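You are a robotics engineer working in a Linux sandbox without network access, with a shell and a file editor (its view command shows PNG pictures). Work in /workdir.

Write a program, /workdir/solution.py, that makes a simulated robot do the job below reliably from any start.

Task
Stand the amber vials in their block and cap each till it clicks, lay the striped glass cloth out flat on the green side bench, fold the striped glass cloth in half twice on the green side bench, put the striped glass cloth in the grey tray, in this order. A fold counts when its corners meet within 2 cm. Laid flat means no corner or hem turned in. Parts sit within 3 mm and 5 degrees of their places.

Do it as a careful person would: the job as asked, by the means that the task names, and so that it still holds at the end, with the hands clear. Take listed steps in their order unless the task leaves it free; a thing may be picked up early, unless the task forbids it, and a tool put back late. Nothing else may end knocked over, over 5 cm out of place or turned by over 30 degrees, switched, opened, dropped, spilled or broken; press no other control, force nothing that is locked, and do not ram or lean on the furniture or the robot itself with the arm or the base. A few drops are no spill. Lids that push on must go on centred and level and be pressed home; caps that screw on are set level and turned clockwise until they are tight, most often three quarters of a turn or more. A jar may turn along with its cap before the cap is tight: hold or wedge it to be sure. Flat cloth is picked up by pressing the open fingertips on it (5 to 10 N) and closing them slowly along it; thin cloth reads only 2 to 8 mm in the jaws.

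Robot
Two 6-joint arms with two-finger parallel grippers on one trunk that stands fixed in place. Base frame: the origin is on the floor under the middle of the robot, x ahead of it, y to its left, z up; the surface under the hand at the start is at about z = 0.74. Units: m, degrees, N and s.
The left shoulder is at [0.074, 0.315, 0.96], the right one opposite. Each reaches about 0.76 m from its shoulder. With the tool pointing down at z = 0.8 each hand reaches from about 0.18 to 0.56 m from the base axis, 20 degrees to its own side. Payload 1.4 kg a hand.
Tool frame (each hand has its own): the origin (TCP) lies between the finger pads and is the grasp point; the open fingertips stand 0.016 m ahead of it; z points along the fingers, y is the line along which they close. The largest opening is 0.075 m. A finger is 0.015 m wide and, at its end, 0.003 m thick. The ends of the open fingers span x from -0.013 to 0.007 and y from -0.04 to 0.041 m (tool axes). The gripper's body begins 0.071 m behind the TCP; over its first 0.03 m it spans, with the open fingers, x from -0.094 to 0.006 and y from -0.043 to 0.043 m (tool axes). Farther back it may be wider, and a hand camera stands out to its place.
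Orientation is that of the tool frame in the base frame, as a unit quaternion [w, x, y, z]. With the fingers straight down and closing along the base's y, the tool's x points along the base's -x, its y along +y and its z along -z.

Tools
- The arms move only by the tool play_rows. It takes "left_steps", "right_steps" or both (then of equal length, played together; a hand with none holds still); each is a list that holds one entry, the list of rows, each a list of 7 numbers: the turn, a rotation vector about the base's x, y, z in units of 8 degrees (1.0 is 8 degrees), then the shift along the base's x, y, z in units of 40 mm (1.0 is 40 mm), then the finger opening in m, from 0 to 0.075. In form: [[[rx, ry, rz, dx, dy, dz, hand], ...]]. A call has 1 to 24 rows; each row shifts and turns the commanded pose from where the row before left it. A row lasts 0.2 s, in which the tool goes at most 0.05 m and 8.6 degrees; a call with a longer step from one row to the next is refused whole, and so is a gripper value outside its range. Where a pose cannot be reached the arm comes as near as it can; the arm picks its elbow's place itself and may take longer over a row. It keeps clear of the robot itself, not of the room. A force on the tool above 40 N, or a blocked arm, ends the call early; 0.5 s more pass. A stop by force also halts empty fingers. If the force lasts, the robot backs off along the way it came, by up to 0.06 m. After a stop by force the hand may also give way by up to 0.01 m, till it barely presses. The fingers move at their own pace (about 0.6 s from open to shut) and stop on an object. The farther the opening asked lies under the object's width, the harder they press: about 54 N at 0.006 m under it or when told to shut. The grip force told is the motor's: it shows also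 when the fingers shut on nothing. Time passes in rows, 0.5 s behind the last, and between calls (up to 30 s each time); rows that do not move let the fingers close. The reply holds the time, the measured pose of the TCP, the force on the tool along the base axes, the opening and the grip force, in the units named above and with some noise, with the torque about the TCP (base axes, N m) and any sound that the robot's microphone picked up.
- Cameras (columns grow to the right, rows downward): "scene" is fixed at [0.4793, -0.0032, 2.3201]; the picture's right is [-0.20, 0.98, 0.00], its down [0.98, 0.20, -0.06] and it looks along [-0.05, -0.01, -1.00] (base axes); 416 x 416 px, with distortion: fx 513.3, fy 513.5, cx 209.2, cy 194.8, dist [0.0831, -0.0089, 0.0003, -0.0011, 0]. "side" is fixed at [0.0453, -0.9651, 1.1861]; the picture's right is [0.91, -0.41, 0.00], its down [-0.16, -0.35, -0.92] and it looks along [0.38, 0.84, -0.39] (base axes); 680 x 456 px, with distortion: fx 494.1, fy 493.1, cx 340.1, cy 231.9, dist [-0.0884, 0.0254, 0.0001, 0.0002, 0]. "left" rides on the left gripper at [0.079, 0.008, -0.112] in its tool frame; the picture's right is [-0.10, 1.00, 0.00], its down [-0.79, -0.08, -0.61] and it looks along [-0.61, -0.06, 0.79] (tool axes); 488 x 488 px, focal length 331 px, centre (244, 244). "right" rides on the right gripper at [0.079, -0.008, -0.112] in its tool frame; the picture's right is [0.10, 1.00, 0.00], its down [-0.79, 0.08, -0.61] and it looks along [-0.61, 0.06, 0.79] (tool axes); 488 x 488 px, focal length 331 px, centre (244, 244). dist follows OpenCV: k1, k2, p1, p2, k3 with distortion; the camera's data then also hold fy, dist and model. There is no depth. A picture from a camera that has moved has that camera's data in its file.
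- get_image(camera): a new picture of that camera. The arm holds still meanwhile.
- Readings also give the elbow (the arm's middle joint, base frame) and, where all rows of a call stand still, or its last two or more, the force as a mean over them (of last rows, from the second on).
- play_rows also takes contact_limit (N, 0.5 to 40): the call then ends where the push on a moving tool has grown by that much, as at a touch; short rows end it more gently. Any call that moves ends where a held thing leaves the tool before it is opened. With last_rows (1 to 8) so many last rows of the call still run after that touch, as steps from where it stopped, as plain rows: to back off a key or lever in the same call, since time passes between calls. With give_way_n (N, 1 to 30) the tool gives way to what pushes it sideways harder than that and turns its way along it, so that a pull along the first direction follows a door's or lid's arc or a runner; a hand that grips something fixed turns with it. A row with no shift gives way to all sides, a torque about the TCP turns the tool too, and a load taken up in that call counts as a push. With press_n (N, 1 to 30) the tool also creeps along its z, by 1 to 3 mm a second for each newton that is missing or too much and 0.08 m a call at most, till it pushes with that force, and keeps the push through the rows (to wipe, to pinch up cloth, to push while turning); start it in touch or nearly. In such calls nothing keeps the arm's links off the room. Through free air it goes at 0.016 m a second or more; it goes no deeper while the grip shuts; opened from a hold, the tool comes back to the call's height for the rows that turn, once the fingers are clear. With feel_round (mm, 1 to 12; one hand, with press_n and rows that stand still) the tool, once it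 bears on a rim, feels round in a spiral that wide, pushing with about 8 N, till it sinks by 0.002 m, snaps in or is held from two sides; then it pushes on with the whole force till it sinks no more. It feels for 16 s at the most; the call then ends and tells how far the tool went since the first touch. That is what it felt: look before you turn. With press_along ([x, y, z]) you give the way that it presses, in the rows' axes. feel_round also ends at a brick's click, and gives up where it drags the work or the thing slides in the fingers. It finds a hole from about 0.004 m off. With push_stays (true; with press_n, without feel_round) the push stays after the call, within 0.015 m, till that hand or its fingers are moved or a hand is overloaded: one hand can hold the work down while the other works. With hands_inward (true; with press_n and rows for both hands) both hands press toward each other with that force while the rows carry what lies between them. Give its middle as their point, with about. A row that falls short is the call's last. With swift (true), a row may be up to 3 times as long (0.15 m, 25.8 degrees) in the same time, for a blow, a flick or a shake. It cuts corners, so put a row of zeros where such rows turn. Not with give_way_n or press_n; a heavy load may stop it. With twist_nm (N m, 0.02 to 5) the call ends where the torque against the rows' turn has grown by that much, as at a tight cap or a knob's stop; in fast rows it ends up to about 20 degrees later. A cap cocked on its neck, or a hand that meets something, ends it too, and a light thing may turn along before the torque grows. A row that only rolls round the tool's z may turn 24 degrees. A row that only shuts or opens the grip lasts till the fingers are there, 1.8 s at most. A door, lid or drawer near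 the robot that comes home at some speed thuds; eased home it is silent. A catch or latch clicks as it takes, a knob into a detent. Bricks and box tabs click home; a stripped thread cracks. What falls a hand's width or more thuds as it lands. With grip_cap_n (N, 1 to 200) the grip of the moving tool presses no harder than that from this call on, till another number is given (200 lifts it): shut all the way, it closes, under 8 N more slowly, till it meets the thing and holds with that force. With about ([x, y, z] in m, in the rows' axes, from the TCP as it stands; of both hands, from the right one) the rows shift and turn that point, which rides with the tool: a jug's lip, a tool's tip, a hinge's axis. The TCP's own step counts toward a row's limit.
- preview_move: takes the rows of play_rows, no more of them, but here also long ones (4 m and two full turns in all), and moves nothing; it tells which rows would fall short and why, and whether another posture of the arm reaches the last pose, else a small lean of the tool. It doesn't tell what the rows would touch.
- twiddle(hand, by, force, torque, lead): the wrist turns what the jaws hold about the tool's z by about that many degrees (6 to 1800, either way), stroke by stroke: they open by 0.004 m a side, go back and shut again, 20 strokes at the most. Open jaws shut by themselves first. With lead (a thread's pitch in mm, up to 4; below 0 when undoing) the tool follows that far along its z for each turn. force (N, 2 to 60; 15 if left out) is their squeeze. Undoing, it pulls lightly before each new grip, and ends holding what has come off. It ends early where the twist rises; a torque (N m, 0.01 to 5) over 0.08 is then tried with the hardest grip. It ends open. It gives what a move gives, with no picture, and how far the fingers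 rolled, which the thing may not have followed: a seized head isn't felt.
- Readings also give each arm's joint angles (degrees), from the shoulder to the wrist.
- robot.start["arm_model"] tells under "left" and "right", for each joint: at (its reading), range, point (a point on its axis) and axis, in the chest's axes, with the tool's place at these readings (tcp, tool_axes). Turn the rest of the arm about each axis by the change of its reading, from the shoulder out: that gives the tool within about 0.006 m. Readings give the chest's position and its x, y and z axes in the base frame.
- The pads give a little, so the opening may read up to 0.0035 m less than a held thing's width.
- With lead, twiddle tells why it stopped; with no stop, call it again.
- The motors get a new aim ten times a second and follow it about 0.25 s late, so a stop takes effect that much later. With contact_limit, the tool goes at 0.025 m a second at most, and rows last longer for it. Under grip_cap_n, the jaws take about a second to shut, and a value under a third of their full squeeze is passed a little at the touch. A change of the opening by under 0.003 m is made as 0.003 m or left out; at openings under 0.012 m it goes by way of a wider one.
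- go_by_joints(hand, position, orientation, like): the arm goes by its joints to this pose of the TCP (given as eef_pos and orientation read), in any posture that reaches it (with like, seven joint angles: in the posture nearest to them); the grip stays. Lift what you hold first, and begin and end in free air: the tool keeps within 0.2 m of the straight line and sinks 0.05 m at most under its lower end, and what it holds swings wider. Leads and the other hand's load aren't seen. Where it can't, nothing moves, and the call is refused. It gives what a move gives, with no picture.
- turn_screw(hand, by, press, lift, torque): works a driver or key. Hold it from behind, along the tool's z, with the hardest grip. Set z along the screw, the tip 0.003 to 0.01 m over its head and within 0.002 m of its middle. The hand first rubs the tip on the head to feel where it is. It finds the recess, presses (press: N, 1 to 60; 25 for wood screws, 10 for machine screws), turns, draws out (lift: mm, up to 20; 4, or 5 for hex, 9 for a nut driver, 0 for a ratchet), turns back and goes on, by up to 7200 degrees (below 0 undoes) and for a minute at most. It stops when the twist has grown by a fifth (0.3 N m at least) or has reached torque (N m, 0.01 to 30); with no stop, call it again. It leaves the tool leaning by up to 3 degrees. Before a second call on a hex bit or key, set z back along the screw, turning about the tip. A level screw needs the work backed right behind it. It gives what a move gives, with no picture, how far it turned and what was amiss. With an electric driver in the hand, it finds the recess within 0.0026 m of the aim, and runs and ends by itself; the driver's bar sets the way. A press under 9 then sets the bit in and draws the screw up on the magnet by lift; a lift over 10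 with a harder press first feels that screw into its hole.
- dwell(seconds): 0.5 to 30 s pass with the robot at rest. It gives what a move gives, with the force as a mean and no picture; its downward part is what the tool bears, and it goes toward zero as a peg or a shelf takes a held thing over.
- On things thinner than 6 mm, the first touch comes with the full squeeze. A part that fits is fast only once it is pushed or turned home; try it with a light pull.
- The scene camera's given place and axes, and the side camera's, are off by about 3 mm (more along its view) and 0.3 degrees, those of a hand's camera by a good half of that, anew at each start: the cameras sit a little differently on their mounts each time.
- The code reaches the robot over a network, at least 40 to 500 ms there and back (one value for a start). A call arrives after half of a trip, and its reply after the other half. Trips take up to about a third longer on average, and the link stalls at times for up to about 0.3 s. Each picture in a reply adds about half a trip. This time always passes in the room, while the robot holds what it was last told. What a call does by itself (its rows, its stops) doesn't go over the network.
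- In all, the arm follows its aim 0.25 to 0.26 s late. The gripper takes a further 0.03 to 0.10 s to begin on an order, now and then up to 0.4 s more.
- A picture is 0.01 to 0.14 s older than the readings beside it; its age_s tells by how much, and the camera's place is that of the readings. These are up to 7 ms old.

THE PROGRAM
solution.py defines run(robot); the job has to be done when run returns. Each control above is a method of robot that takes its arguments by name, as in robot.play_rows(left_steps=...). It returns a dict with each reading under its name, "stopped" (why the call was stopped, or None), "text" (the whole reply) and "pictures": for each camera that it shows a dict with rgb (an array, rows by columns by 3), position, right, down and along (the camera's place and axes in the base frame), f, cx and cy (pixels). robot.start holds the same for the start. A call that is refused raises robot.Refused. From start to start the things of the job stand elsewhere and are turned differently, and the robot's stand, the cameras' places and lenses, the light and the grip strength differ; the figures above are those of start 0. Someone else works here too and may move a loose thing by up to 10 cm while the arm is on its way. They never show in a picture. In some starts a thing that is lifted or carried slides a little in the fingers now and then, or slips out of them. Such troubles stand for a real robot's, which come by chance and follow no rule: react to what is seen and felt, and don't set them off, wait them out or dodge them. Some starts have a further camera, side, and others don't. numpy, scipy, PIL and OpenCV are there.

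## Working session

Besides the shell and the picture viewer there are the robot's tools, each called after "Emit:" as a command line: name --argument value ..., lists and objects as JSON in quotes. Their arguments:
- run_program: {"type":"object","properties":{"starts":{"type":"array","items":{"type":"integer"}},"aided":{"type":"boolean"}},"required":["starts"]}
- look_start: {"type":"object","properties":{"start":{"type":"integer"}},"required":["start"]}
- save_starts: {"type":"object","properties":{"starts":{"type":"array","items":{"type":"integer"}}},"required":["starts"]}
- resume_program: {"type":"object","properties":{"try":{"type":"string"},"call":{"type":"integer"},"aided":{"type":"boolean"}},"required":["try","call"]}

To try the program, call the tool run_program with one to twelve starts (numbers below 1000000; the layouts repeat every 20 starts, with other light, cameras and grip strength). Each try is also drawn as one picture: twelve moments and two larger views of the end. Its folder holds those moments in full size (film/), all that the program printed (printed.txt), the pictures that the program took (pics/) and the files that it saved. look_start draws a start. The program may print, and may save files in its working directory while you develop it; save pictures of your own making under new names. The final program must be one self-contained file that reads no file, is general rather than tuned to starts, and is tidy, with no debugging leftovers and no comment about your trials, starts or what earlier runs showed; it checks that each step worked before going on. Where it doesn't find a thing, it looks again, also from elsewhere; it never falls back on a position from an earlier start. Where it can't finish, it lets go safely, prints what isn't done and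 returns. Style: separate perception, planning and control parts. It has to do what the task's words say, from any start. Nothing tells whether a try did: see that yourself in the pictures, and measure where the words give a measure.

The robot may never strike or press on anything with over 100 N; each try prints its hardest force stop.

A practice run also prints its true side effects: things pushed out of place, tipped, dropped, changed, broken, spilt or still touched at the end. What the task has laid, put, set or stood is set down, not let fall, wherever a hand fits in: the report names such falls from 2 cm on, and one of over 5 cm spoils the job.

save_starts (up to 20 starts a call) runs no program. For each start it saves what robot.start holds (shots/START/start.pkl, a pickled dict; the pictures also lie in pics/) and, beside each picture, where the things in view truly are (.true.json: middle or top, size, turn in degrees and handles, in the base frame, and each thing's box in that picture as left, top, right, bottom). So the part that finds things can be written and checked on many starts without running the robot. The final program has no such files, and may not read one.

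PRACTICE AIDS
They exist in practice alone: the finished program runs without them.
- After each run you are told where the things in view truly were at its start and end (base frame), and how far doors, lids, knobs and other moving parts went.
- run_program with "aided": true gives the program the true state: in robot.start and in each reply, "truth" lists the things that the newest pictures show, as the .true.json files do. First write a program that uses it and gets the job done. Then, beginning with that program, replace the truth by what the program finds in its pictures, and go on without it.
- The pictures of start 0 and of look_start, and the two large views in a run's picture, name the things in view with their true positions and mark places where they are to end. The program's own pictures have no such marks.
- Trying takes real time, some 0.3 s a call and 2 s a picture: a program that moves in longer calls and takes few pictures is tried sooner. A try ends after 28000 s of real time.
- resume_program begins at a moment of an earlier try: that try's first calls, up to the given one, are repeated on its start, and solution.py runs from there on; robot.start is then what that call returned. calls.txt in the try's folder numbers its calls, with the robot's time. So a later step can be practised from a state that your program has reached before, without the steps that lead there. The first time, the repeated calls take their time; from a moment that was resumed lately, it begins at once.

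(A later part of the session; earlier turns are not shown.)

```bash
cd /workdir; cp -r src src_032; cat src/e_ucloth.py
```

```text
# =====================================================================================================
# The job: making room for the cloth
# =====================================================================================================

OPT = dict(nip=0.048, margin=0.01, press=13.0, ahead=0.03, full=0.53, bias=0.016, over=0.08, top=0.036, span=0.03, skim=0.005, inside=0.01, iron=10.0, lean1=22, wide1=0.05, slack=1.0, roll=42.0, drift=0.0, under=0.016)


class Mover:
    """Slides the tray or the block along the bench, and back again."""

    def __init__(self, tips, mark, hand):
        self.tips, self.arms, self.model, self.hand = tips, tips.arms, tips.arms.model[hand], hand
        self.mark, self.home = mark, None
        if hand == "right":
            self.name, self.size, self.top = "tray", TRAY_SIZE, TRAY_TOP - 0.01
            self.handle, self.heading, self.width = vec(0, TRAY_SIZE[1] / 2 - 0.003, BENCH_Z + 0.012), 0.0, 0.003
        else:
            self.name, self.size, self.top = "block", BLOCK_SIZE, BLOCK_TOP
            self.handle, self.heading, self.width = vec(0, 0, BENCH_Z + 0.007), -90.0, BLOCK_SIZE[0]

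    def rim(self):
        return self.mark.placed(rectangle(self.size, self.top, 0.01, 0.0)[0])

    def fits(self, view):
        view = copy.copy(view)
        view.clear = view.clear.copy()
        if self.name == "block":
            hide_vials(view, self.mark)
        return self.mark.follow(view, (14, 8, 4, 2)) > 0.5

    def find(self):
        """Looks where it stands now."""
        mark, before = self.mark, self.mark.pose
        for turn in (0, 30, -30):
            pose = gaze(self.model, at_height(before, self.top), 0.2 + 0.8 * max(self.size), turn, 0, 130)
            if pose is None:
                continue
            self.tips.go({self.hand: pose})
            view = self.arms.picture(self.hand)
            for start in (before, None):
                mark.pose = find_box(view, self.size, self.top, np.degrees(before[2]) + np.arange(-90, 90, 5))[1] if start is None else start
                if mark.pose is not None and self.fits(view):
                    note(self.name, mark.pose, turn, start is None)
                    return
        mark.pose = before
        raise Trouble("the %s was not found" % self.name)

    def slide(self, goal):
        arms, hand, wide = self.arms, self.hand, min(self.width + 0.027, OPEN)
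        share, poses = plan_slide(self.model, self.mark, self.handle, self.heading, goal)
        if poses is None:
            raise Trouble("the %s is out of reach" % self.name)
        self.tips.go({hand: (poses[0][0] + 0.035 * UP, poses[0][1])}, wide)
        arms.settle(hand, within=0.002)
        stopped = arms.move(hand, *poses[0], speed=0.04)
        if not stopped and arms.pose(hand)[0][2] < poses[0][0][2] + 0.008:
            arms.send({hand: [(*arms.told[hand], opening) for opening in (*np.linspace(wide, self.width, 4), 0, 0)]})
            note("  rim", arms.opening(hand))
            if arms.opening(hand) > max(self.width - 0.005, 0.0005):
                arms.through([{hand: pose} for pose in poses[1:]], speed=0.06)
            arms.relax(hand)
            arms.hold({hand: wide}, rows=2)
        arms.move(hand, *moved(self.model, arms.goal[hand], 0.07 * UP), speed=0.08)
        self.mark.pose = self.mark.pose + share * (goal - self.mark.pose)

    def bring(self, goal):
        self.home = self.mark.pose if self.home is None else self.home
        for slack in (1.0, 1.0, 1.0, 1.3, 1.6, 2.0):
            if norm((self.mark.pose - goal) / (0.015, 0.012, 0.08)) < slack:
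                return
            if slack < 2:
                self.slide(goal)
                self.find()
        raise Trouble("the %s could not be moved" % self.name)

    def put_back(self):
        if self.home is not None:
            self.find()
            self.bring(self.home)


# =====================================================================================================
# The job: the cloth
# =====================================================================================================

class ClothWork:
    """Spreads the cloth, folds it twice and puts it in the tray."""

    STEPS = ("lay the cloth flat", "fold the cloth once", "fold the cloth twice", "put the cloth in the tray")
    TIME_ALLOWED = 1800.0

    def __init__(self, place):
        self.arms, self.survey, self.models = place.arms, place.survey, place.models
        self.tips = Fingertips(self.arms)
        self.tray, self.block = Mover(self.tips, self.survey.tray, "right"), Mover(self.tips, self.survey.block, "left")
        self.edge = self.survey.bench.pose[0]
        self.centre = vec(max(self.edge + 0.025, 0.28) + CLOTH_WIDTH / 2, max(self.survey.ends[0] + 0.51, 0.02), BENCH_Z)
        self.crease = vec(max(self.edge + 0.03, 0.3), 0.1, BENCH_Z)
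        self.began, self.done = self.arms.reading["t"], dict.fromkeys(self.STEPS, False)

    def spot(self, ahead=0.0, left=0.0, height=0.0):
        """A point measured from the middle of the cloth's place."""
        return self.centre + (ahead, left, height)

    def make_room(self):
        """Slides the block and the tray out of the cloth's place."""
        tray, block, ends = self.survey.tray, self.survey.block, self.survey.ends
        self.tips.park(*HANDS)
        if self.block.home is None and self.block.rim()[:, 1].min() < 0.44:
            self.block.find()
            yaw = -np.radians(nearest_heading(self.models["left"], block.pose, -90))
            self.block.bring(vec(0.59, min(ends[1] - 0.07, 0.43), yaw))
            self.tips.park("left")
        self.tray.find()
        goal = vec(max(self.edge + 0.18, 0.44), max(self.centre[1] - 0.47, ends[0] + 0.105), 0)
        if self.tray.rim()[:, 1].max() > goal[1] + TRAY_SIZE[1] / 2 + 0.01 or norm((tray.pose - goal) / (0.05, 0.1, 0.3)) > 1:
            self.tray.bring(goal)

    def room(self):
        posts = [(x, y, 0.026, VIAL_TOP) for x, y, _ in self.survey.block.placed(hole_centres())]
        return Room(posts + [(x, y, 0.004, TRAY_TOP) for x, y, _ in self.tray.rim()], self.survey)

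    def nearer_hand(self, point):
        return min(HANDS, key=lambda hand: self.models[hand].distance(point))

    def views(self, targets, rest=1):
        """Pictures from above of {hand: point}."""
        poses = {h: gaze(self.models[h], p, 0.42, -self.models[h].radial(p), 0, 110) for h, p in targets.items()}
        poses = {hand: pose for hand, pose in poses.items() if pose is not None}
        if poses:
            self.tips.go(poses)
            self.arms.hold(dict.fromkeys(poses, OPEN), rows=rest)
        return [self.arms.picture(hand) for hand in poses]

    def look(self, hand=None):
        """Maps the cloth, looking on where its outline runs out of sight or where it is not found.

        Both hands look over the cloth's place; the left one alone over the folded cloth, the right one alone into the tray."""
        if hand is None:
            stations = [{h: self.spot(ahead, 0.17 * SIDE[h]) for h in HANDS} for ahead in (-0.11, 0.09)]
        else:
            self.tips.park(other(hand))
            middle = self.crease + 0.075 * AHEAD if hand == "left" else at_height(self.survey.tray.pose, BENCH_Z)
            stations = [{hand: middle + way * (0.14 if hand == "left" else 0.06) * LEFT} for way in (1, -1)]
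        views = self.views(stations[0], 7) + self.views(stations[1], 1 if hand is None else 3)
        elsewhere = [at_height(self.survey.tray.pose, BENCH_Z), self.spot(0, 0.45), self.spot(-0.22), self.spot(0.25)]
        for _ in range(6):
            seen = ClothMap(views, self.survey)
            if not seen.found() or self.survey.tray.covers(seen.outline, TRAY_SIZE, 0.015).sum() > 25:
                seen = ClothMap(views, self.survey, in_tray=True)
            unseen = seen.unseen_rim() if seen.found() else []
            if seen.found() and len(unseen) < 8 or not seen.found() and not elsewhere:
                break
            target = unseen[len(unseen) // 2] if seen.found() else elsewhere.pop(0)
            hand = self.nearer_hand(target)
            self.tips.park(other(hand))
            views += self.views({hand: target}, 4)
        show(seen, "look", views)
        if not seen.found():
            raise Trouble("the cloth was not found")
        quad = Quad(seen); tell_quad(quad)
        return quad

    # ----- spreading -----

    def lay(self, paths, speed=0.2):
        """Takes the hanging cloth to the start of the paths, lets it come to rest and lays it."""
        self.tips.carry({h: shifted(path[0], 0.01 * UP) for h, path in paths.items()}, speed=0.12)
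        self.arms.hold(dict.fromkeys(paths, 0.0), rows=4)
        self.tips.carry(*[dict(zip(paths, places)) for places in zip(*paths.values())][1:], speed=speed)

    def trail(self, hand, heading, low):
        """Lets the cloth hang from one hand and draws it along, slowly sinking, so that its lowest tip trails on the bench."""
        tips, path = self.tips, plan_trail(self.models[hand], SIDE[hand], heading, self.edge, low)
        tips.park(other(hand))
        lifted = vec(*at_height(tips.tip(hand), max(tips.tip(hand)[2], BENCH_Z + 0.3)), tips.angles[hand][0], 0, 0)
        tips.carry({hand: lifted}, {hand: shifted(path[0], 0.15 * unit(at_height(path[-1] - path[0], 0)) + 0.035 * UP)})
        self.lay({hand: path}, 0.16)
        return path[-1][:3], unit(at_height(path[-1] - path[0], 0))

    def find_tail(self, hand, held, way):
        """The hindmost tip of the cloth that trails from the other hand, or None."""
        target = at_height(held, BENCH_Z) - 0.26 * way
        for _ in range(3):
            views = self.views({hand: target}, 6)
            seen = ClothMap(views, self.survey); show(seen, "tail", views)
            if not seen.found():
                return None
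            tip = min(seen.tips, key=lambda tip: tip.point @ way - 0.03 * tip.is_corner())
            if norm(tip.point - target) < 0.11:
                return tip
            target = tip.point
        return None

    def take_tail(self, hand, heading, low):
        """Trails the cloth from the other hand till its lowest corner lies open, and pinches that. Tells the heading to hold it with."""
        for least_match in (0.55, 0.4, -np.inf, -np.inf):
            tip = self.find_tail(hand, *self.trail(other(hand), heading, low))
            note("  tail", low, tip and (np.round(tip.point * 1e3), round(tip.match, 2)))
            if tip is not None and tip.match > least_match:
                turn = Grasp(0, {hand: tip}).turn(hand)
                place = plan_pinch(self.models[hand], self.room(), tip.point + 0.028 * tip.inward, bearing(tip.inward), turn)[1]
                try:
                    self.tips.pinch({hand: place}, 0.045)
                    return place[3] + turn
                except Trouble as trouble:
                    note("TROUBLE tail", trouble)
                    self.tips.release(hand)
        raise Trouble("the trailing corner was not caught")

    def hang(self, grasp, places, wide):
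        """Pinches the cloth, passes it from hand to hand by its lowest tip till two opposite corners are held, and lays it."""
        tips, (holder,) = self.tips, places
        headings, by_corner = {holder: places[holder][3] + grasp.turn(holder)}, grasp.tips[holder].match > 0.35
        tips.park(other(holder))
        tips.pinch(places, wide + 0.005)
        for passes_left in (2, 1, 0):
            headings[other(holder)] = self.take_tail(other(holder), headings[holder], 0.42 if by_corner else 0.34)
            apart = self.stretch(0.42, headings)
            if apart > OPT["full"] or not passes_left:
                break
            tips.carry(self.pair(self.spot(-0.03, 0, 0.5), 0.24, headings))
            tips.release(holder)
            holder, by_corner = other(holder), True
        truth("stretched", "side")
        self.lay_down(self.pair(self.spot(0.02 - CLOTH_WIDTH / 2, -0.02), apart, headings), -AHEAD, 0.31 if apart < 0.5 else 0.26)
        tips.release(*HANDS)

    def pair(self, centre, apart, headings, tilt=0.0):
        return {h: turned(self.models[h], centre + SIDE[h] * apart / 2 * LEFT, headings[h], tilt) for h in HANDS}

    def stretch(self, height, headings):
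        """Lifts the cloth with both hands and parts them until it is taut. Tells how far apart they then are."""
        tips, centre, apart = self.tips, self.spot(-0.03, 0, height), max(self.tips.apart() - 0.025, 0.23)
        tips.carry(self.pair(centre, apart, headings))
        while tips.apart() > apart - 0.014 and apart < 0.6:
            apart += 0.025
            tips.carry(self.pair(centre, apart, headings))
        note("  taut %.3f %.3f" % (apart, tips.apart()))
        return tips.apart()

    def lay_down(self, ends, way, top, speed=0.2, lean=0.0):
        """Lays what hangs from the hands, with as long a run as the arms and the bench allow."""
        farthest = min(0.76, self.edge + BENCH_DEPTH - 0.05)
        for run in np.arange(top + 0.17, 0.1, -0.015):
            paths = {h: plan_lay(end, way, top, run, lean) for h, end in ends.items()}
            if all(0.21 < path[0][0] < farthest and reachable(self.models[h], [shifted(path[0], 0.01 * UP)] + path)
                   for h, path in paths.items()):
                break
        note("  lay", way[0], "top %.3f run %.3f" % (top, run))
        self.lay(paths, speed)

    def spread_by(self, grasp, places, wide):
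        """Takes the cloth by the ends of a long edge, stretches it and lays it so that it trails."""
        tips, headings = self.tips, {h: places[h][3] + grasp.turn(h) for h in HANDS}
        tips.pinch(places, wide)
        tips.carry({h: shifted(tips.place(h), 0.06 * UP + 0.008 * unit(tips.tip(other(h)) - tips.tip(h))) for h in HANDS})
        apart = self.stretch(0.36, headings)
        self.lay_down(self.pair(self.spot(grasp.side * (0.02 - CLOTH_WIDTH / 2)), apart + 0.012, headings), -grasp.side * AHEAD, 0.31)
        tips.smooth_out(HANDS, wide)

    def smooth_corner(self, corner, outward):
        """Strokes a corner outward, as nearly along its diagonal as the hand can."""
        hand = self.nearer_hand(corner)
        self.tips.park(other(hand))
        for turn in (0, 12, -12, 25, -25):
            stroke = Stroke(self.models[hand], self.room(), corner - OPT["inside"] * outward, direction(bearing(outward) + turn))
            if stroke.place is not None:
                return self.tips.stroke(hand, stroke, 0.004, 7, 4, 0.016)
        raise Trouble("the corner is out of reach")

    def spread(self):
        """Works on the cloth until it lies flat, or until time is up and it at least lies open."""
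        plan = SpreadPlan(self.models)
        while True:
            quad = self.look()
            if plan.is_done(quad) or self.lateness() > 1 and quad.is_open():
                return quad
            corner = plan.stuck_corner(quad)
            if corner is not None:
                vary("iron", corner)
                self.attempt(self.smooth_corner, *quad.true_corner(corner))
                continue
            choice = plan.choose(quad, self.room())
            if choice is None or self.lateness() > 1.3:
                raise Trouble("the cloth could not be laid flat")
            grasp, places = choice
            vary("edge" if grasp.side else "hang", grasp)
            if self.attempt(self.spread_by if grasp.side else self.hang, grasp, places, plan.wide):
                plan.worked(grasp)
            else:
                plan.failed(grasp)

    # ----- folding and putting away -----

    def fold_lengthwise(self, quad):
        """Lifts the cloth by the middles of its short hems and lays it down doubled, the crease toward the robot."""
        tips, wide, middles = self.tips, OPT["wide1"], {h: quad.hem_middle(SIDE[h]) for h in HANDS}
        places = {h: bench_place(self.models[h], point + 0.02 * inward, bearing(inward)) for h, (point, inward) in middles.items()}
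        note("  midline", [np.round(middles[h][0][:2] * 1e3).tolist() for h in HANDS])
        tips.pinch(places, wide)
        hang, apart = (CLOTH_WIDTH - wide) / 2, norm((places["left"] - places["right"])[:3]) + 0.004
        ends = self.pair(self.crease, apart, {h: -90 * SIDE[h] for h in HANDS}, PINCH_TILT)
        tips.carry({h: shifted(tips.place(h), (hang + 0.02) * UP) for h in HANDS}, speed=0.1)
        truth("turned", None)
        self.lay_down(ends, -AHEAD, hang + 0.008, 0.12, OPT["lean1"])
        tips.release(*HANDS)

    def fold_across(self, quad):
        """Nips the right end of the doubled cloth and lays it on the left end, looking on the way where that has got to."""
        tips, hand, (edge, inward), (hem, back) = self.tips, "left", quad.end(-1, OPT["ahead"]), quad.end(1, OPT["ahead"])
        nip = Nip(self.models[hand], edge, inward)
        tips.pinch({hand: nip.place}, nip.wide, OPT["press"], nip.sweep)
        start = shifted(nip.place, nip.sweep)
        end = vec(*(hem + (nip.depth - OPT["bias"]) * back), bearing(-back) - 90, start[4], 0)
        note("  nip", np.round(edge * 1e3), np.round(hem * 1e3), np.round(start, 3), np.round(end, 3)); mark_places({0: end})
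        *path, last = plan_turnover(start, end)
        tips.carry(*[{hand: place} for place in path[:2]], speed=0.12)
        tips.carry(*[{hand: place} for place in path[2:]], speed=0.1)
        self.arms.settle(hand, within=0.002)
        offset = edge_offset(self.arms.picture(hand), hem, back)
        truth("over", hand); note("  offset %.1f" % (offset * 1e3))
        tips.carry({hand: shifted(last, 0.5 * offset * back + 0.004 * AHEAD)}, speed=0.1)
        self.arms.settle(hand, within=0.002)
        truth("laid", hand); note("  at", np.round((tips.tip(hand) - end[:3]) * 1e3))
        tips.release(hand)

    def stow(self, quad):
        """Brings the tray beside the folded cloth, takes the cloth by its last crease and draws it into the tray."""
        tips, hand, (edge, inward) = self.tips, "right", quad.end(-1)
        tips.park(other(hand))
        self.tray.find()
        self.tray.bring(vec(quad.centre[0], edge[1] - 0.15 - TRAY_SIZE[0] / 2, np.pi / 2))
        tips.scoop(hand, Scoop(self.models[hand], edge, inward))
        path = [{hand: place} for place in plan_stow(self.survey.tray)]
        tips.carry(*path[:2], speed=0.08)
        truth("carried", hand)
        tips.carry(*path[2:], speed=0.08)
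        truth("laid", hand)
        tips.release(hand)

    def is_stowed(self, quad):
        return self.survey.tray.covers(quad.seen.outline, TRAY_SIZE, 0.0).all()

    # ----- the whole -----

    def lateness(self):
        """How much of the time allowed for the cloth has passed."""
        return (self.arms.reading["t"] - self.began) / self.TIME_ALLOWED

    def attempt(self, step, *arguments):
        """Does a step, and lets go safely if it does not work. Tells whether it did."""
        try:
            step(*arguments)
        except Trouble as trouble:
            note("TROUBLE", trouble)
            self.let_go()
            return False
        return True

    def repeat(self, step, quad, as_before):
        """Does a step and looks at the result, again as long as the cloth lies as before."""
        for _ in range(3):
            vary(step.__name__, None)
            self.attempt(step, quad)
            quad = self.look("right" if step == self.stow else "left")
            if not as_before(quad):
                break
        return quad

    def is_good(self, quad, times):
        """Whether a fold is good enough to go on with; once time is up, any is."""
        note("  mismatch %.2f" % quad.mismatch(times))
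        return quad.is_folded(times) and (quad.mismatch(times) < OPT["slack"] or self.lateness() > 1)

    def work_through(self):
        """One go at all the steps. It ends at the first that did not come out well."""
        done = self.done = dict.fromkeys(self.STEPS, False)
        self.make_room()
        quad = self.spread()
        done[self.STEPS[0]] = quad.is_flat(0.55)
        quad = self.repeat(self.fold_lengthwise, quad, lambda quad: quad.is_flat(0.55))
        if not self.is_good(quad, 1):
            return
        done[self.STEPS[1]] = quad.mismatch(1) < 1.5
        quad = self.repeat(self.fold_across, quad, lambda quad: quad.is_folded(1) and quad.mismatch(1) < 1.5)
        if not self.is_good(quad, 2):
            return
        quad = self.repeat(self.stow, quad, lambda quad: quad.is_folded(2) and not self.is_stowed(quad))
        done[self.STEPS[2]] = quad.mismatch(2) < 1.5
        done[self.STEPS[3]] = self.is_stowed(quad) and self.is_good(quad, 2)

    def run(self):
        for _ in range(12):
            self.attempt(self.work_through)
            if self.done[self.STEPS[3]] or self.lateness() > 1.15:
                break
        for mover in (self.tray, self.block):
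            self.done["put the %s back" % mover.name] = any(self.attempt(self.put_back, mover) for _ in range(2))

    def put_back(self, mover):
        self.tips.park(*HANDS)
        mover.put_back()

    def let_go(self):
        """After a step that did not work: lays down what is held, and frees the hands."""
        arms, tips = self.arms, self.tips
        holders, shut = [hand for hand in HANDS if tips.holds(hand)], [hand for hand in HANDS if arms.jaws[hand] == 0]
        if tips.apart() < 0.26:
            tips.part()
        try:
            if holders and max(tips.tip(hand)[2] for hand in holders) < BENCH_Z + 0.05:
                tips.smooth_out(shut, 0.05)
            elif len(holders) == 1:
                end, way = self.trail(holders[0], -90 * SIDE[holders[0]], 0.34)
                tips.carry({holders[0]: vec(*at_height(end, BENCH_Z + 0.012), *tips.angles[holders[0]])})
            elif holders:
                pairs = [self.pair(self.spot(ahead, 0, height), max(tips.apart() - 0.02, 0.24), dict.fromkeys(HANDS, 0.0))
                         for ahead, height in ((-0.07, 0.35), (0.1, 0.015))]
                tips.carry(*pairs)
        except Trouble as trouble:
            note("TROUBLE in let_go", trouble)
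        low = [hand for hand in HANDS if arms.jaws[hand] == 0]
        if low:
            tips.release(*low)
```

```bash
cd /workdir; cat src/c_uplan.py src/d_ucloth.py
```

```text
# =====================================================================================================
# Planning: holding cloth. A place is (x, y, z, heading, tilt, roll) of a hand's fingertips.
# =====================================================================================================

TIP = vec(0.003, 0.0, 0.016)
AHEAD, LEFT = vec(1, 0, 0), vec(0, 1, 0)
SIDE = {"left": 1.0, "right": -1.0}
MOST_TWIST, PINCH_TILT, CLEAN_CORNER = 108.0, 18.0, 0.8


def other(hand):
    return HANDS[1 - HANDS.index(hand)]


def shifted(place, by):
    return place + np.r_[by, 0, 0, 0]


def least_angle(model, tips, axes_at, least, most):
    """The angle nearest to zero at which the arm reaches all these tips with these axes, or None."""
    def reached(angle):
        R = axes_at(angle)
        return all(model.margin(tip - R @ TIP, R) > 4 for tip in tips)

    good = next((angle for angle in sorted(range(least, most + 1, 5), key=abs) if reached(angle)), None)
    if good:
        bad = good - 5 * np.sign(good)
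        for _ in range(4):
            good, bad = ((good + bad) / 2, bad) if reached((good + bad) / 2) else (good, (good + bad) / 2)
    return good


def bench_place(model, point, heading, tilt=PINCH_TILT, roll=0.0):
    """The place on this point with a tilt as near to the wished one as the arm reaches, or None."""
    tips = [at_height(point + out * direction(model.radial(point)), BENCH_Z + up) for out, up in ((0.012, 0.02), (-0.015, -0.004))]
    extra = least_angle(model, tips, lambda angle: tool_axes(heading, tilt + angle, roll), -45, int(50 - tilt))
    return None if extra is None else vec(*point[:3], heading, tilt + extra, roll)


def nearest_heading(model, point, heading):
    """The heading or its opposite, whichever twists the wrist less."""
    return model.radial(point) + wrap(2 * (heading - model.radial(point))) / 2


def leaning(model, tip, axes):
    """The pose with the fingertips here and these axes, but leaning away from the arm's base as far as it must."""
    axis = np.cross(direction(model.radial(tip)), UP)

    def axes_at(angle):
        return rot(np.radians(angle) * axis) @ axes

    angle = least_angle(model, [tip], axes_at, -40, 45 if tip[2] < BENCH_Z + 0.04 else 100)
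    return None if angle is None else (tip - axes_at(angle) @ TIP, axes_at(angle))


def carry_pose(model, place):
    return leaning(model, place[:3], tool_axes(*place[3:]))


def moved(model, pose, by):
    """The pose shifted by so much, leaning if it must."""
    p, R = pose
    return leaning(model, p + R @ TIP + by, R) or (p + by, R)


def turned(model, point, heading, tilt=0.0):
    """The place at this point whose heading is as near to the given one as the wrist allows."""
    radial = model.radial(point)
    return vec(*point, radial + np.clip(heading - radial, -MOST_TWIST, MOST_TWIST), tilt, 0)


def reachable(model, places):
    return all(carry_pose(model, place) is not None for a, b in zip(places, places[1:]) for place in np.linspace(a, b, 4))


def plan_carry(model, start, stops, counts):
    """Poses from the start pose through the places, with so many rows from each to the next; None if out of reach."""
    places = np.vstack([np.linspace(a, b, count + 1)[1:] for a, b, count in zip(stops, stops[1:], counts)])
    poses = [carry_pose(model, place) for place in np.vstack([stops[0], places])]
    if any(pose is None for pose in poses):
        return None
    first = rotvec(start[1] @ poses[0][1].T)
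    fade = min(1 + np.degrees(norm(first)) / 5, len(places))
    axes = [rot(first * max(1 - row / fade, 0)) @ R for row, (_, R) in enumerate(poses)][1:]
    return [(place[:3] - R @ TIP, R) for place, R in zip(places, axes)]


def plan_pinch(model, room, point, wish, turn=0.0):
    """(cost, place) for a pinch at the point that closes about across the wished heading and is then turned by so much."""
    cloud, best = hand_cloud(model, 0.06), (np.inf, None)
    for change, flip in ((change, flip) for change in sorted(range(-90, 91, 15), key=abs) for flip in (0, 180)):
        twist = wrap(wish + change + flip - model.radial(point))
        cost = (change / 30) ** 2 + abs(twist) / 300 + max(abs(twist) - 100, abs(twist + turn) - 100, 0) / 20
        place = bench_place(model, point, model.radial(point) + twist) if cost < best[0] else None
        if place is not None and point[0] - 0.022 * abs(direction(place[3])[1]) > room.wall - BENCH_DEPTH + 0.003:
            gap = room.clearance(point + (cloud - TIP) @ tool_axes(*place[3:]).T)
            cost += abs(place[4] - PINCH_TILT) / 25 + (place[4] < 10) + (3 * max(1 - gap / 0.01, 0)) ** 2
            best = (cost, place) if cost < best[0] else best
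    return best


class Nip:
    """A grip on both layers at an edge: one fingertip pins them, and the other sweeps the edge up against it."""

    def __init__(self, model, edge, inward):
        self.wide, self.depth = OPT["nip"], OPT["nip"] - OPT["margin"]
        heading, self.sweep = bearing(inward) - 90, (self.wide / 2 + 0.005) * inward
        middle, roll = edge + (self.depth - self.wide / 2) * inward + 0.001 * UP, np.degrees(0.0025 / self.wide)
        places = [bench_place(model, point, heading, roll=roll) for point in (middle, middle + self.sweep)]
        self.place = None if any(place is None for place in places) else vec(*middle, *max(places, key=lambda place: place[4])[3:])


class Stroke:
    """Smooths a corner: one fingertip skims outward over it and comes down near its end, the other follows."""

    RUN_UP = 0.04

    def __init__(self, model, room, end, way):
        self.way, self.place, least, self.wide = way, None, 12.0, OPT["span"]
        last, cloud = end - (self.wide / 2 + 0.0015) * way, hand_cloud(model, self.wide)
        for heading in (model.radial(last) + wrap(bearing(way) + turn - model.radial(last)) for turn in (90, -90)):
            places = [bench_place(model, point, heading, 8.0) for point in (last, last - self.RUN_UP * way)]
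            if all(place is not None for place in places):
                tilt = max((place[4] for place in places), key=lambda tilt: abs(tilt - 8.0))
                gap = room.clearance(last + (cloud - TIP) @ tool_axes(heading, tilt).T)
                cost = abs(tilt - 8.0) / 10 + abs(heading - model.radial(last)) / 100 + (4 * max(1 - gap / 0.01, 0)) ** 2
                if cost < least:
                    self.place, least = vec(*last, heading, tilt, 0), cost


class Scoop:
    """A flat grip on a crease: the hand lies on its side, and the lower fingertip goes under the crease's bulge."""

    WIDE, RUN_UP = 0.045, 0.028

    def __init__(self, model, edge, inward):
        heading, self.inward = bearing(inward) - 90, inward
        self.ROLL, self.UNDER = OPT['roll'], OPT['under']
        self.half = (self.WIDE / 2 + 0.003) * tool_axes(heading, 0, self.ROLL)[:, 1]
        self.place = bench_place(model, edge + self.UNDER * inward + self.half, heading, 0.0, self.ROLL)


def plan_slide(model, mark, handle, heading, goal):
    """(share, poses) for sliding a landmark by this point of it toward the goal: all the way if one grip reaches, else half."""
    for share in (1.0, 0.5):
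        steps = np.linspace(mark.pose, mark.pose + share * (goal - mark.pose), 9)
        turn = nearest_heading(model, steps[4], heading + np.degrees(steps[4, 2])) - np.degrees(steps[4, 2])
        for tilt in sorted(range(-15, 46, 5), key=abs):
            poses = [exact_pose(vec(*mark.placed(handle, (*step, 0)), np.degrees(step[2]) + turn, tilt, 0)) for step in steps]
            if min(model.margin(p + z * UP, R) for p, R in poses for z in (0, 0.07)) > 3:
                return share, poses
    return 0.0, None


def plan_turnover(start, end):
    """Places for carrying an end of the cloth over onto the other end, the fingers coming to point back at the crease."""
    return [start + share * (end - start) + (0, 0, height, 0, 0, -55 * share)
            for share, height in ((0.25, 0.076), (0.5, 0.12), (0.75, 0.08), (0.92, 0.042), (1, 0.011))]


def plan_trail(model, side, heading, edge, low):
    """Places for drawing hanging cloth to the hand's own side, on a gentle slope down to this height and then a little lower."""
    end = vec(max(edge + 0.3, 0.53), 0.31 * side, BENCH_Z)
    for back in np.arange(0.22, -0.1, -0.02):
        way = end - vec(max(edge + 0.06, 0.3), -back * side, BENCH_Z)
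        path = [turned(model, end - rest * unit(way) + height * UP, heading) for rest, height in
                ((norm(way), 0.585), (norm(way) - 0.04, 0.585), (0.08, low), (0, low - 0.1))]
        if reachable(model, [shifted(path[0], 0.02 * UP)] + path):
            break
    return path


def plan_stow(tray):
    """Places for drawing the folded cloth by its crease over the tray's rim and along its floor."""
    return [vec(*tray.placed((along, -0.004, BENCH_Z + height)), np.degrees(tray.pose[2]) - 90, 0, roll) for along, height, roll in
            ((0.24, OPT["over"], 42), (0.1, OPT["over"], 42), (-0.06, 0.04, 32), (-0.11, 0.018, 25))]


def plan_lay(end, way, top, run, lean=0.0):
    """Places for laying what hangs from this height, as the fingertips go so far along the way to the end.

    The path is shallowest where the cloth touches down, so that its hem trails and does not curl under."""
    roll = lean * np.sign(np.cross(way, direction(end[3]))[2])
    return [shifted(end, height * UP - back * way) + (0, 0, 0, 0, 0, share * roll) for back, height, share in
            ((run, top, 0), (0.55 * run + 0.014, 0.64 * top + 0.01, 0), (0.03, 0.027, 0.9), (0, 0.008 + 0.0002 * lean, 1))]


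def exact_pose(place):
    R = tool_axes(*place[3:])
    return place[:3] - R @ TIP, R


def arm_gap(models, places):
    """The least distance between the two arms with the fingertips at these places or close over them."""
    gaps = []
    for height in (0.0, 0.06):
        left, right = (models[h].balls(*exact_pose(shifted(places[h], height * UP))) for h in HANDS)
        gaps.append((np.linalg.norm(left[:, None, :3] - right[:, :3], axis=2) - left[:, 3:] - right[:, 3]).min())
    return min(gaps)


# =====================================================================================================
# Planning: where to take the cloth next in order to spread it
# =====================================================================================================

class Grasp:
    """Tips of the cloth to be pinched, {hand: tip}. For a long edge, side is 1 if the cloth lies beyond it, else -1."""

    def __init__(self, merit, tips, side=0):
        self.merit, self.tips, self.side = merit, tips, side

    def turn(self, hand):
        """How far the hand must turn, after the pinch, for the cloth to hang untwisted toward the other hand."""
        tip = self.tips[hand]
        across = self.tips[other(hand)].point - tip.point if self.side else tip.inward
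        return wrap(-90 * SIDE[hand] - bearing(tip.long if self.side and tip.is_corner() and tip.long @ across > 0 else across))


def tip_pairs(seen):
    return [dict(left=a, right=b) for a in seen.tips for b in seen.tips if a.point[1] - b.point[1] > 0.2]


def edge_grasps(seen):
    """The long edges that show: by two like corners, or by a corner and the tip toward which its hem runs."""
    for tips in tip_pairs(seen):
        corner, end = sorted(tips.values(), key=lambda tip: -tip.match)
        way, length = unit(end.point - corner.point), norm(end.point - corner.point)
        if not corner.is_corner() or not 0.28 < length < 0.505:
            continue
        across = np.cross(unit(tips["left"].point - tips["right"].point), UP)
        side = np.sign((corner.short - corner.long * (corner.short @ way)) @ across)
        hem = max(seen.shows_hem(corner.point, end.point, side * across),
                  seen.shows_hem(corner.point, corner.point + 0.33 * corner.long, corner.short) - 0.2)
        askew = np.degrees(np.arccos(np.clip(corner.long @ way, -1, 1)))
        if end.is_corner() and end.red_hem == corner.red_hem and end.long @ way < 0 and askew < 60 and hem > 0.1:
            yield Grasp(1 + corner.match + 2 * end.match + hem / 2 - 2 * abs(length - CLOTH_LENGTH), tips, side)
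        elif end.match < 0.8 and askew < 25 and hem > 0.4 and length > 0.34:
            yield Grasp(corner.match + hem - 5 * abs(length - CLOTH_LENGTH) - askew / 50, tips, side)


def single_grasps(seen, models):
    """Single tips: corners first, then those that stick out far."""
    middle = seen.cells.mean(axis=0)
    return [Grasp(3 * norm(tip.point - middle) + 2 * max(tip.match, 0), {hand: tip})
            for tip in seen.tips for hand in [min(HANDS, key=lambda hand: models[hand].distance(tip.point))]]


def unfolding_grasps(quad):
    """For a cloth that lies folded, the free corners of its top layer."""
    left, right = (min(quad.seen.tips, key=lambda tip: norm(tip.point - corner)) for corner in quad.corners[[3, 2]])
    return [Grasp(0, dict(left=left, right=right), -1)] * quad.is_folded(1) + [Grasp(0, dict(left=left))] * quad.is_folded(2)


def handy_grasps(seen, models):
    """Any places along the outline, the better the nearer they are to the middle of a hand's reach."""
    tips = [Tip(seen, number) for number in range(0, len(seen.outline), 30)]
    return [Grasp(-10 * norm(tip.point - models[hand].middle), {hand: tip}) for tip in tips for hand in HANDS]


class SpreadPlan:
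    """Chooses the grasps that take the cloth from a heap to a diagonal, to a long edge, and by its edges till it lies flat."""

    def __init__(self, models):
        self.models, self.shunned = models, []
        self.widest, self.stale, self.misses, self.steps = 0.0, 0, 0, 0
        self.open_looks, self.free, self.flawed, self.wide = 0, np.zeros(4), np.zeros(4), None

    def is_done(self, quad):
        """Whether the cloth lies flat. The longer it has been worked on, the less sharply its corners need show."""
        self.open_looks += quad.is_open()
        self.flawed = np.where(self.free, 1.5, self.flawed) * (quad.matches < CLEAN_CORNER) * quad.is_open()
        self.free = np.zeros(4)
        return quad.is_flat(np.interp(self.open_looks, (4, 10), (CLEAN_CORNER, 0.55)))

    def stuck_corner(self, quad):
        """The number of a corner that stays turned in although it has hung free, or None."""
        number = int(np.argmin(np.where(self.flawed >= 1, quad.matches, 2)))
        if self.flawed[number] < 1 or np.sort(quad.matches)[2] < 0.55:
            return None
        self.flawed[number] -= 0.5 + (self.flawed[number] < 1.2)
        return number

    def best_of(self, grasps, room):
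        """(grasp, {hand: place}) for the best of the grasps that the hands can make, or None."""
        def worth(grasp):
            return grasp.merit - sum(norm(tip.point - point) < 0.025 for tip in grasp.tips.values() for point in self.shunned) / 2

        best = (-np.inf, None)
        for grasp in sorted(grasps, key=worth, reverse=True)[:8]:
            if worth(grasp) > best[0]:
                plans = {hand: plan_pinch(self.models[hand], room, tip.point + 0.62 * self.wide * tip.inward, bearing(tip.inward),
                                          grasp.turn(hand)) for hand, tip in grasp.tips.items()}
                places, cost = {hand: plan[1] for hand, plan in plans.items()}, sum(plan[0] for plan in plans.values())
                if cost < 25 and (len(places) == 1 or arm_gap(self.models, places) > 0.012) and worth(grasp) - cost / 15 > best[0]:
                    best = (worth(grasp) - cost / 15, (grasp, places))
        return best[1]

    def choose(self, quad, room):
        """(grasp, {hand: place}) for the next step, or None. Sets how wide the fingers are to open."""
        seen, fresh = quad.seen, self.steps == self.misses
        self.widest, self.stale = max(self.widest, seen.area), 0 if seen.area > self.widest + 0.04 else self.stale + 1
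        self.steps, self.wide = self.steps + 1, OPT["top"] + 0.006 * self.misses
        choice = self.best_of(unfolding_grasps(quad), room) if fresh and self.misses < 2 else None
        if choice is not None:
            return choice
        self.wide = 0.045 + 0.012 * (self.misses % 3)
        edges = [grasp for grasp in edge_grasps(seen) if self.stale < (9 if seen.area > 0.88 else 4 if grasp.merit > 2 else 3)]
        for grasps in (edges, single_grasps(seen, self.models), handy_grasps(seen, self.models)):
            choice = choice or self.best_of(grasps, room)
        return choice

    def worked(self, grasp):
        self.widest, self.misses, self.shunned, self.free = self.widest * abs(grasp.side), 0, [], vec(-1, -1, 1, 1) * grasp.side > 0

    def failed(self, grasp):
        self.misses, self.shunned = self.misses + 1, self.shunned + [tip.point for tip in grasp.tips.values()]


class Fingertips:
    """Pinches cloth, carries it and lets it go."""

    def __init__(self, arms):
        self.arms, self.angles = arms, {hand: np.zeros(3) for hand in HANDS}

    def place(self, hand):
        p, R = self.arms.goal[hand]
        return vec(*(p + R @ TIP), *self.angles[hand])

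    def tip(self, hand):
        p, R = self.arms.pose(hand)
        return p + R @ TIP

    def apart(self):
        return norm(self.tip("left") - self.tip("right"))

    def holds(self, hand):
        return self.arms.jaws[hand] == 0 and self.arms.opening(hand) > 0.0002

    def through(self, stations, speed):
        stopped = self.arms.through(stations, speed=speed)
        if stopped:
            raise Trouble("the hands were stopped: " + stopped)

    def go(self, poses, jaws=OPEN):
        """Takes empty hands to {hand: pose}, well above all that is on the bench."""
        arms, height = self.arms, BENCH_Z + 0.12

        def high(hand, pose):
            return pose if pose[0][2] > height - 0.01 else moved(arms.model[hand], pose, (height - pose[0][2]) * UP)

        stations = [{h: high(h, arms.goal[h]) for h in poses if arms.goal[h][0][2] <= height - 0.01},
                    {h: (*high(h, pose), jaws) for h, pose in poses.items()},
                    {h: pose for h, pose in poses.items() if pose[0][2] <= height - 0.01}]
        self.through([station for station in stations if station], 0.22)

    def park(self, *hands):
        self.go({hand: lookout(self.arms.model[hand], 45, 45) for hand in hands})

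    def carry(self, *stops, speed=0.15):
        """Moves hands that hold the cloth through stops, each {hand: place}."""
        arms, hands = self.arms, list(stops[0])
        places = {h: np.array([self.place(h)] + [stop[h] for stop in stops]) for h in hands}
        steps = [np.diff(places[h], axis=0) for h in hands]
        seconds = np.max([np.maximum(np.linalg.norm(s[:, :3], axis=1) / speed, np.linalg.norm(s[:, 3:], axis=1) / 35)
                          for s in steps], axis=0)
        counts = np.maximum(np.ceil(seconds / ROW_TIME), 1).astype(int)
        poses = {h: plan_carry(arms.model[h], arms.goal[h], places[h], counts) for h in hands}
        if any(track is None for track in poses.values()):
            note(places)
            raise Trouble("a place is out of reach")
        self.angles.update({h: places[h][-1, 3:] for h in hands})
        stopped = arms.follow({h: [(p, R, 0.0) for p, R in poses[h]] for h in hands})
        if stopped:
            raise Trouble("the hands were stopped: " + stopped)
        if not all(map(self.holds, hands)):
            raise Trouble("the cloth slipped out of the fingers")

    def over(self, places, height):
        """The poses at this height over {hand: place}."""
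        poses = {h: exact_pose(place) for h, place in places.items()}
        return {h: (p + height * UP, R) if height < 0.021 else moved(self.arms.model[h], (p, R), height * UP)
                for h, (p, R) in poses.items()}

    def hover(self, places, wide):
        """Brings the open fingertips close over {hand: place}."""
        self.go(self.over(places, 0.05), wide)
        self.through([self.over(places, 0.015)], 0.1)
        self.arms.settle(*places, within=0.002)

    def rub(self, places, first, last, newtons, sweep=0 * UP):
        """Presses the fingertips down, slowly changes their opening, and lifts them a little.

        Two hands meanwhile move along the line between them, so that they neither pull nor push the cloth there."""
        arms, drift = self.arms, dict.fromkeys(places, sweep)
        for hand in places if len(places) > 1 else ():
            way = unit((places[other(hand)] - places[hand])[:3])
            drift[hand] = (first - last) / 2 * abs(direction(places[hand][3] + 90) @ way) * way
        done = 0.0
        for _ in range(3):
            poses = self.over({h: shifted(place, done * drift[h]) for h, place in places.items()}, -0.001)
            stopped = arms.through([{h: (*pose, first + done * (last - first)) for h, pose in poses.items()}], speed=0.04)
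            stopped = stopped or arms.push({h: -newtons * UP for h in places}, rows=2)
            note("  pressed", *[(h[0], np.round((self.tip(h) - places[h][:3]) * 1e3), np.round(places[h][3:5]), float(arms.force(h)[2])) for h in places])
            parts = np.r_[np.linspace(done, 1, int((1 - done) * abs(last - first) / 0.007) + 2)[1:], 1, 1, 1, 1]
            stopped = stopped or arms.send({h: [(arms.told[h][0] + (s - done) * drift[h], arms.told[h][1], first + s * (last - first))
                                                for s in parts] for h in places})
            if not stopped or "held thing" not in stopped:
                break
            done = max(np.clip((arms.opening(h) - first) / (last - first), 0, 1) for h in places)
            done = 1.0 if done > 0.75 else done
        if stopped:
            arms.hold(dict.fromkeys(places, last), rows=4)
        self.through([self.over({h: shifted(place, drift[h]) for h, place in places.items()}, 0.02)], 0.06)
        self.angles.update({h: place[3:] for h, place in places.items()})

    def pinch(self, places, wide, newtons=8.0, sweep=0 * UP):
        if any(place is None for place in places.values()):
            raise Trouble("the cloth is out of reach")
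        mark_places(places)
        self.hover(places, wide)
        self.rub(places, wide, 0.0, newtons, sweep)
        note("  lifted", *[(h[0], self.arms.opening(h)) for h in places])
        if not all(map(self.holds, places)):
            raise Trouble("the fingers did not catch the cloth")

    def stroke(self, hand, stroke, height, newtons, rows=3, closure=0.0):
        """Skims outward at this height and presses the fingertips down at the end."""
        arms, place = self.arms, {hand: stroke.place}
        before = {hand: shifted(stroke.place, -stroke.RUN_UP * stroke.way)}
        mark_places(place)
        self.hover(before, stroke.wide)
        self.through([self.over(before, height)], 0.04)
        arms.settle(hand, within=0.0015)
        low = self.tip(hand)[2]
        self.through([self.over(place, height)], 0.04)
        high = self.tip(hand)[2]
        self.through([self.over(place, 0.0)], 0.04)
        arms.push({hand: -newtons * UP}, rows=2)
        note("  skim %.1f %.1f" % (1e3 * (low - BENCH_Z), 1e3 * (high - BENCH_Z)), np.round((self.tip(hand) - stroke.place[:3]) * 1e3), np.round(stroke.place[3:5]))
        openings = [stroke.wide - share * closure for share in (0.5, *[1] * rows, 0.5, 0, 0)]
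        arms.send({hand: [(*arms.told[hand], opening) for opening in openings]})
        self.through([self.over(place, 0.02)], 0.06)

    def scoop(self, hand, scoop):
        """Slides one fingertip along the bench under a crease, and shuts the other on it."""
        arms, place, wide = self.arms, scoop.place, scoop.WIDE
        if place is None:
            raise Trouble("the cloth is out of reach")
        before = {hand: shifted(place, -scoop.RUN_UP * scoop.inward)}
        self.hover(before, wide)
        self.through([self.over(before, 0.001)], 0.04)
        arms.push({hand: -3 * UP}, rows=2)
        p, R = arms.told[hand]
        track = [(p + s * scoop.RUN_UP * scoop.inward, R, wide) for s in (0.25, 0.5, 0.75, 1, 1)]
        track += [(track[-1][0] - s * scoop.half + max(2 * s - 1, 0) * OPT['drift'] * scoop.inward, R, (1 - s) * wide) for s in (0.15, 0.3, 0.45, 0.6, 0.8, 1, 1, 1, 1)]
        if arms.send({hand: track}):
            arms.hold({hand: 0.0}, rows=4)
        self.through([self.over({hand: shifted(place, -scoop.half)}, 0.02)], 0.06)
        self.angles[hand] = place[3:]
        note("  lifted", arms.opening(hand))
        if not self.holds(hand):
            raise Trouble("the fingers did not catch the cloth")

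    def smooth_out(self, hands, wide):
        """Lets go of cloth that is held just over the bench, and draws out the pleat that the pinch made."""
        places = {h: bench_place(self.arms.model[h], at_height(self.place(h), BENCH_Z), *self.angles[h][:2]) for h in hands}
        if any(place is None for place in places.values()):
            return self.release(*hands)
        self.through([self.over(places, 0.008)], 0.06)
        self.rub(places, 0.0, wide, 5.0)

    def part(self):
        """Moves each hand out to its own side, away from the other."""
        for hand in HANDS:
            p, R = self.arms.told[hand]
            self.arms.send({hand: [(p + 0.045 * SIDE[hand] * LEFT + 0.01 * UP, R, self.arms.jaws[hand])]})
            self.arms.relax(hand)

    def release(self, *hands):
        """Opens the fingers and draws them back."""
        arms = self.arms
        arms.send({h: [(*arms.told[h], opening) for opening in (0.008, 0.016, 0.025)] for h in hands})
        arms.through([{h: moved(arms.model[h], arms.goal[h], 0.02 * UP - 0.035 * arms.goal[h][1][:, 2]) for h in hands}], speed=0.1)
```

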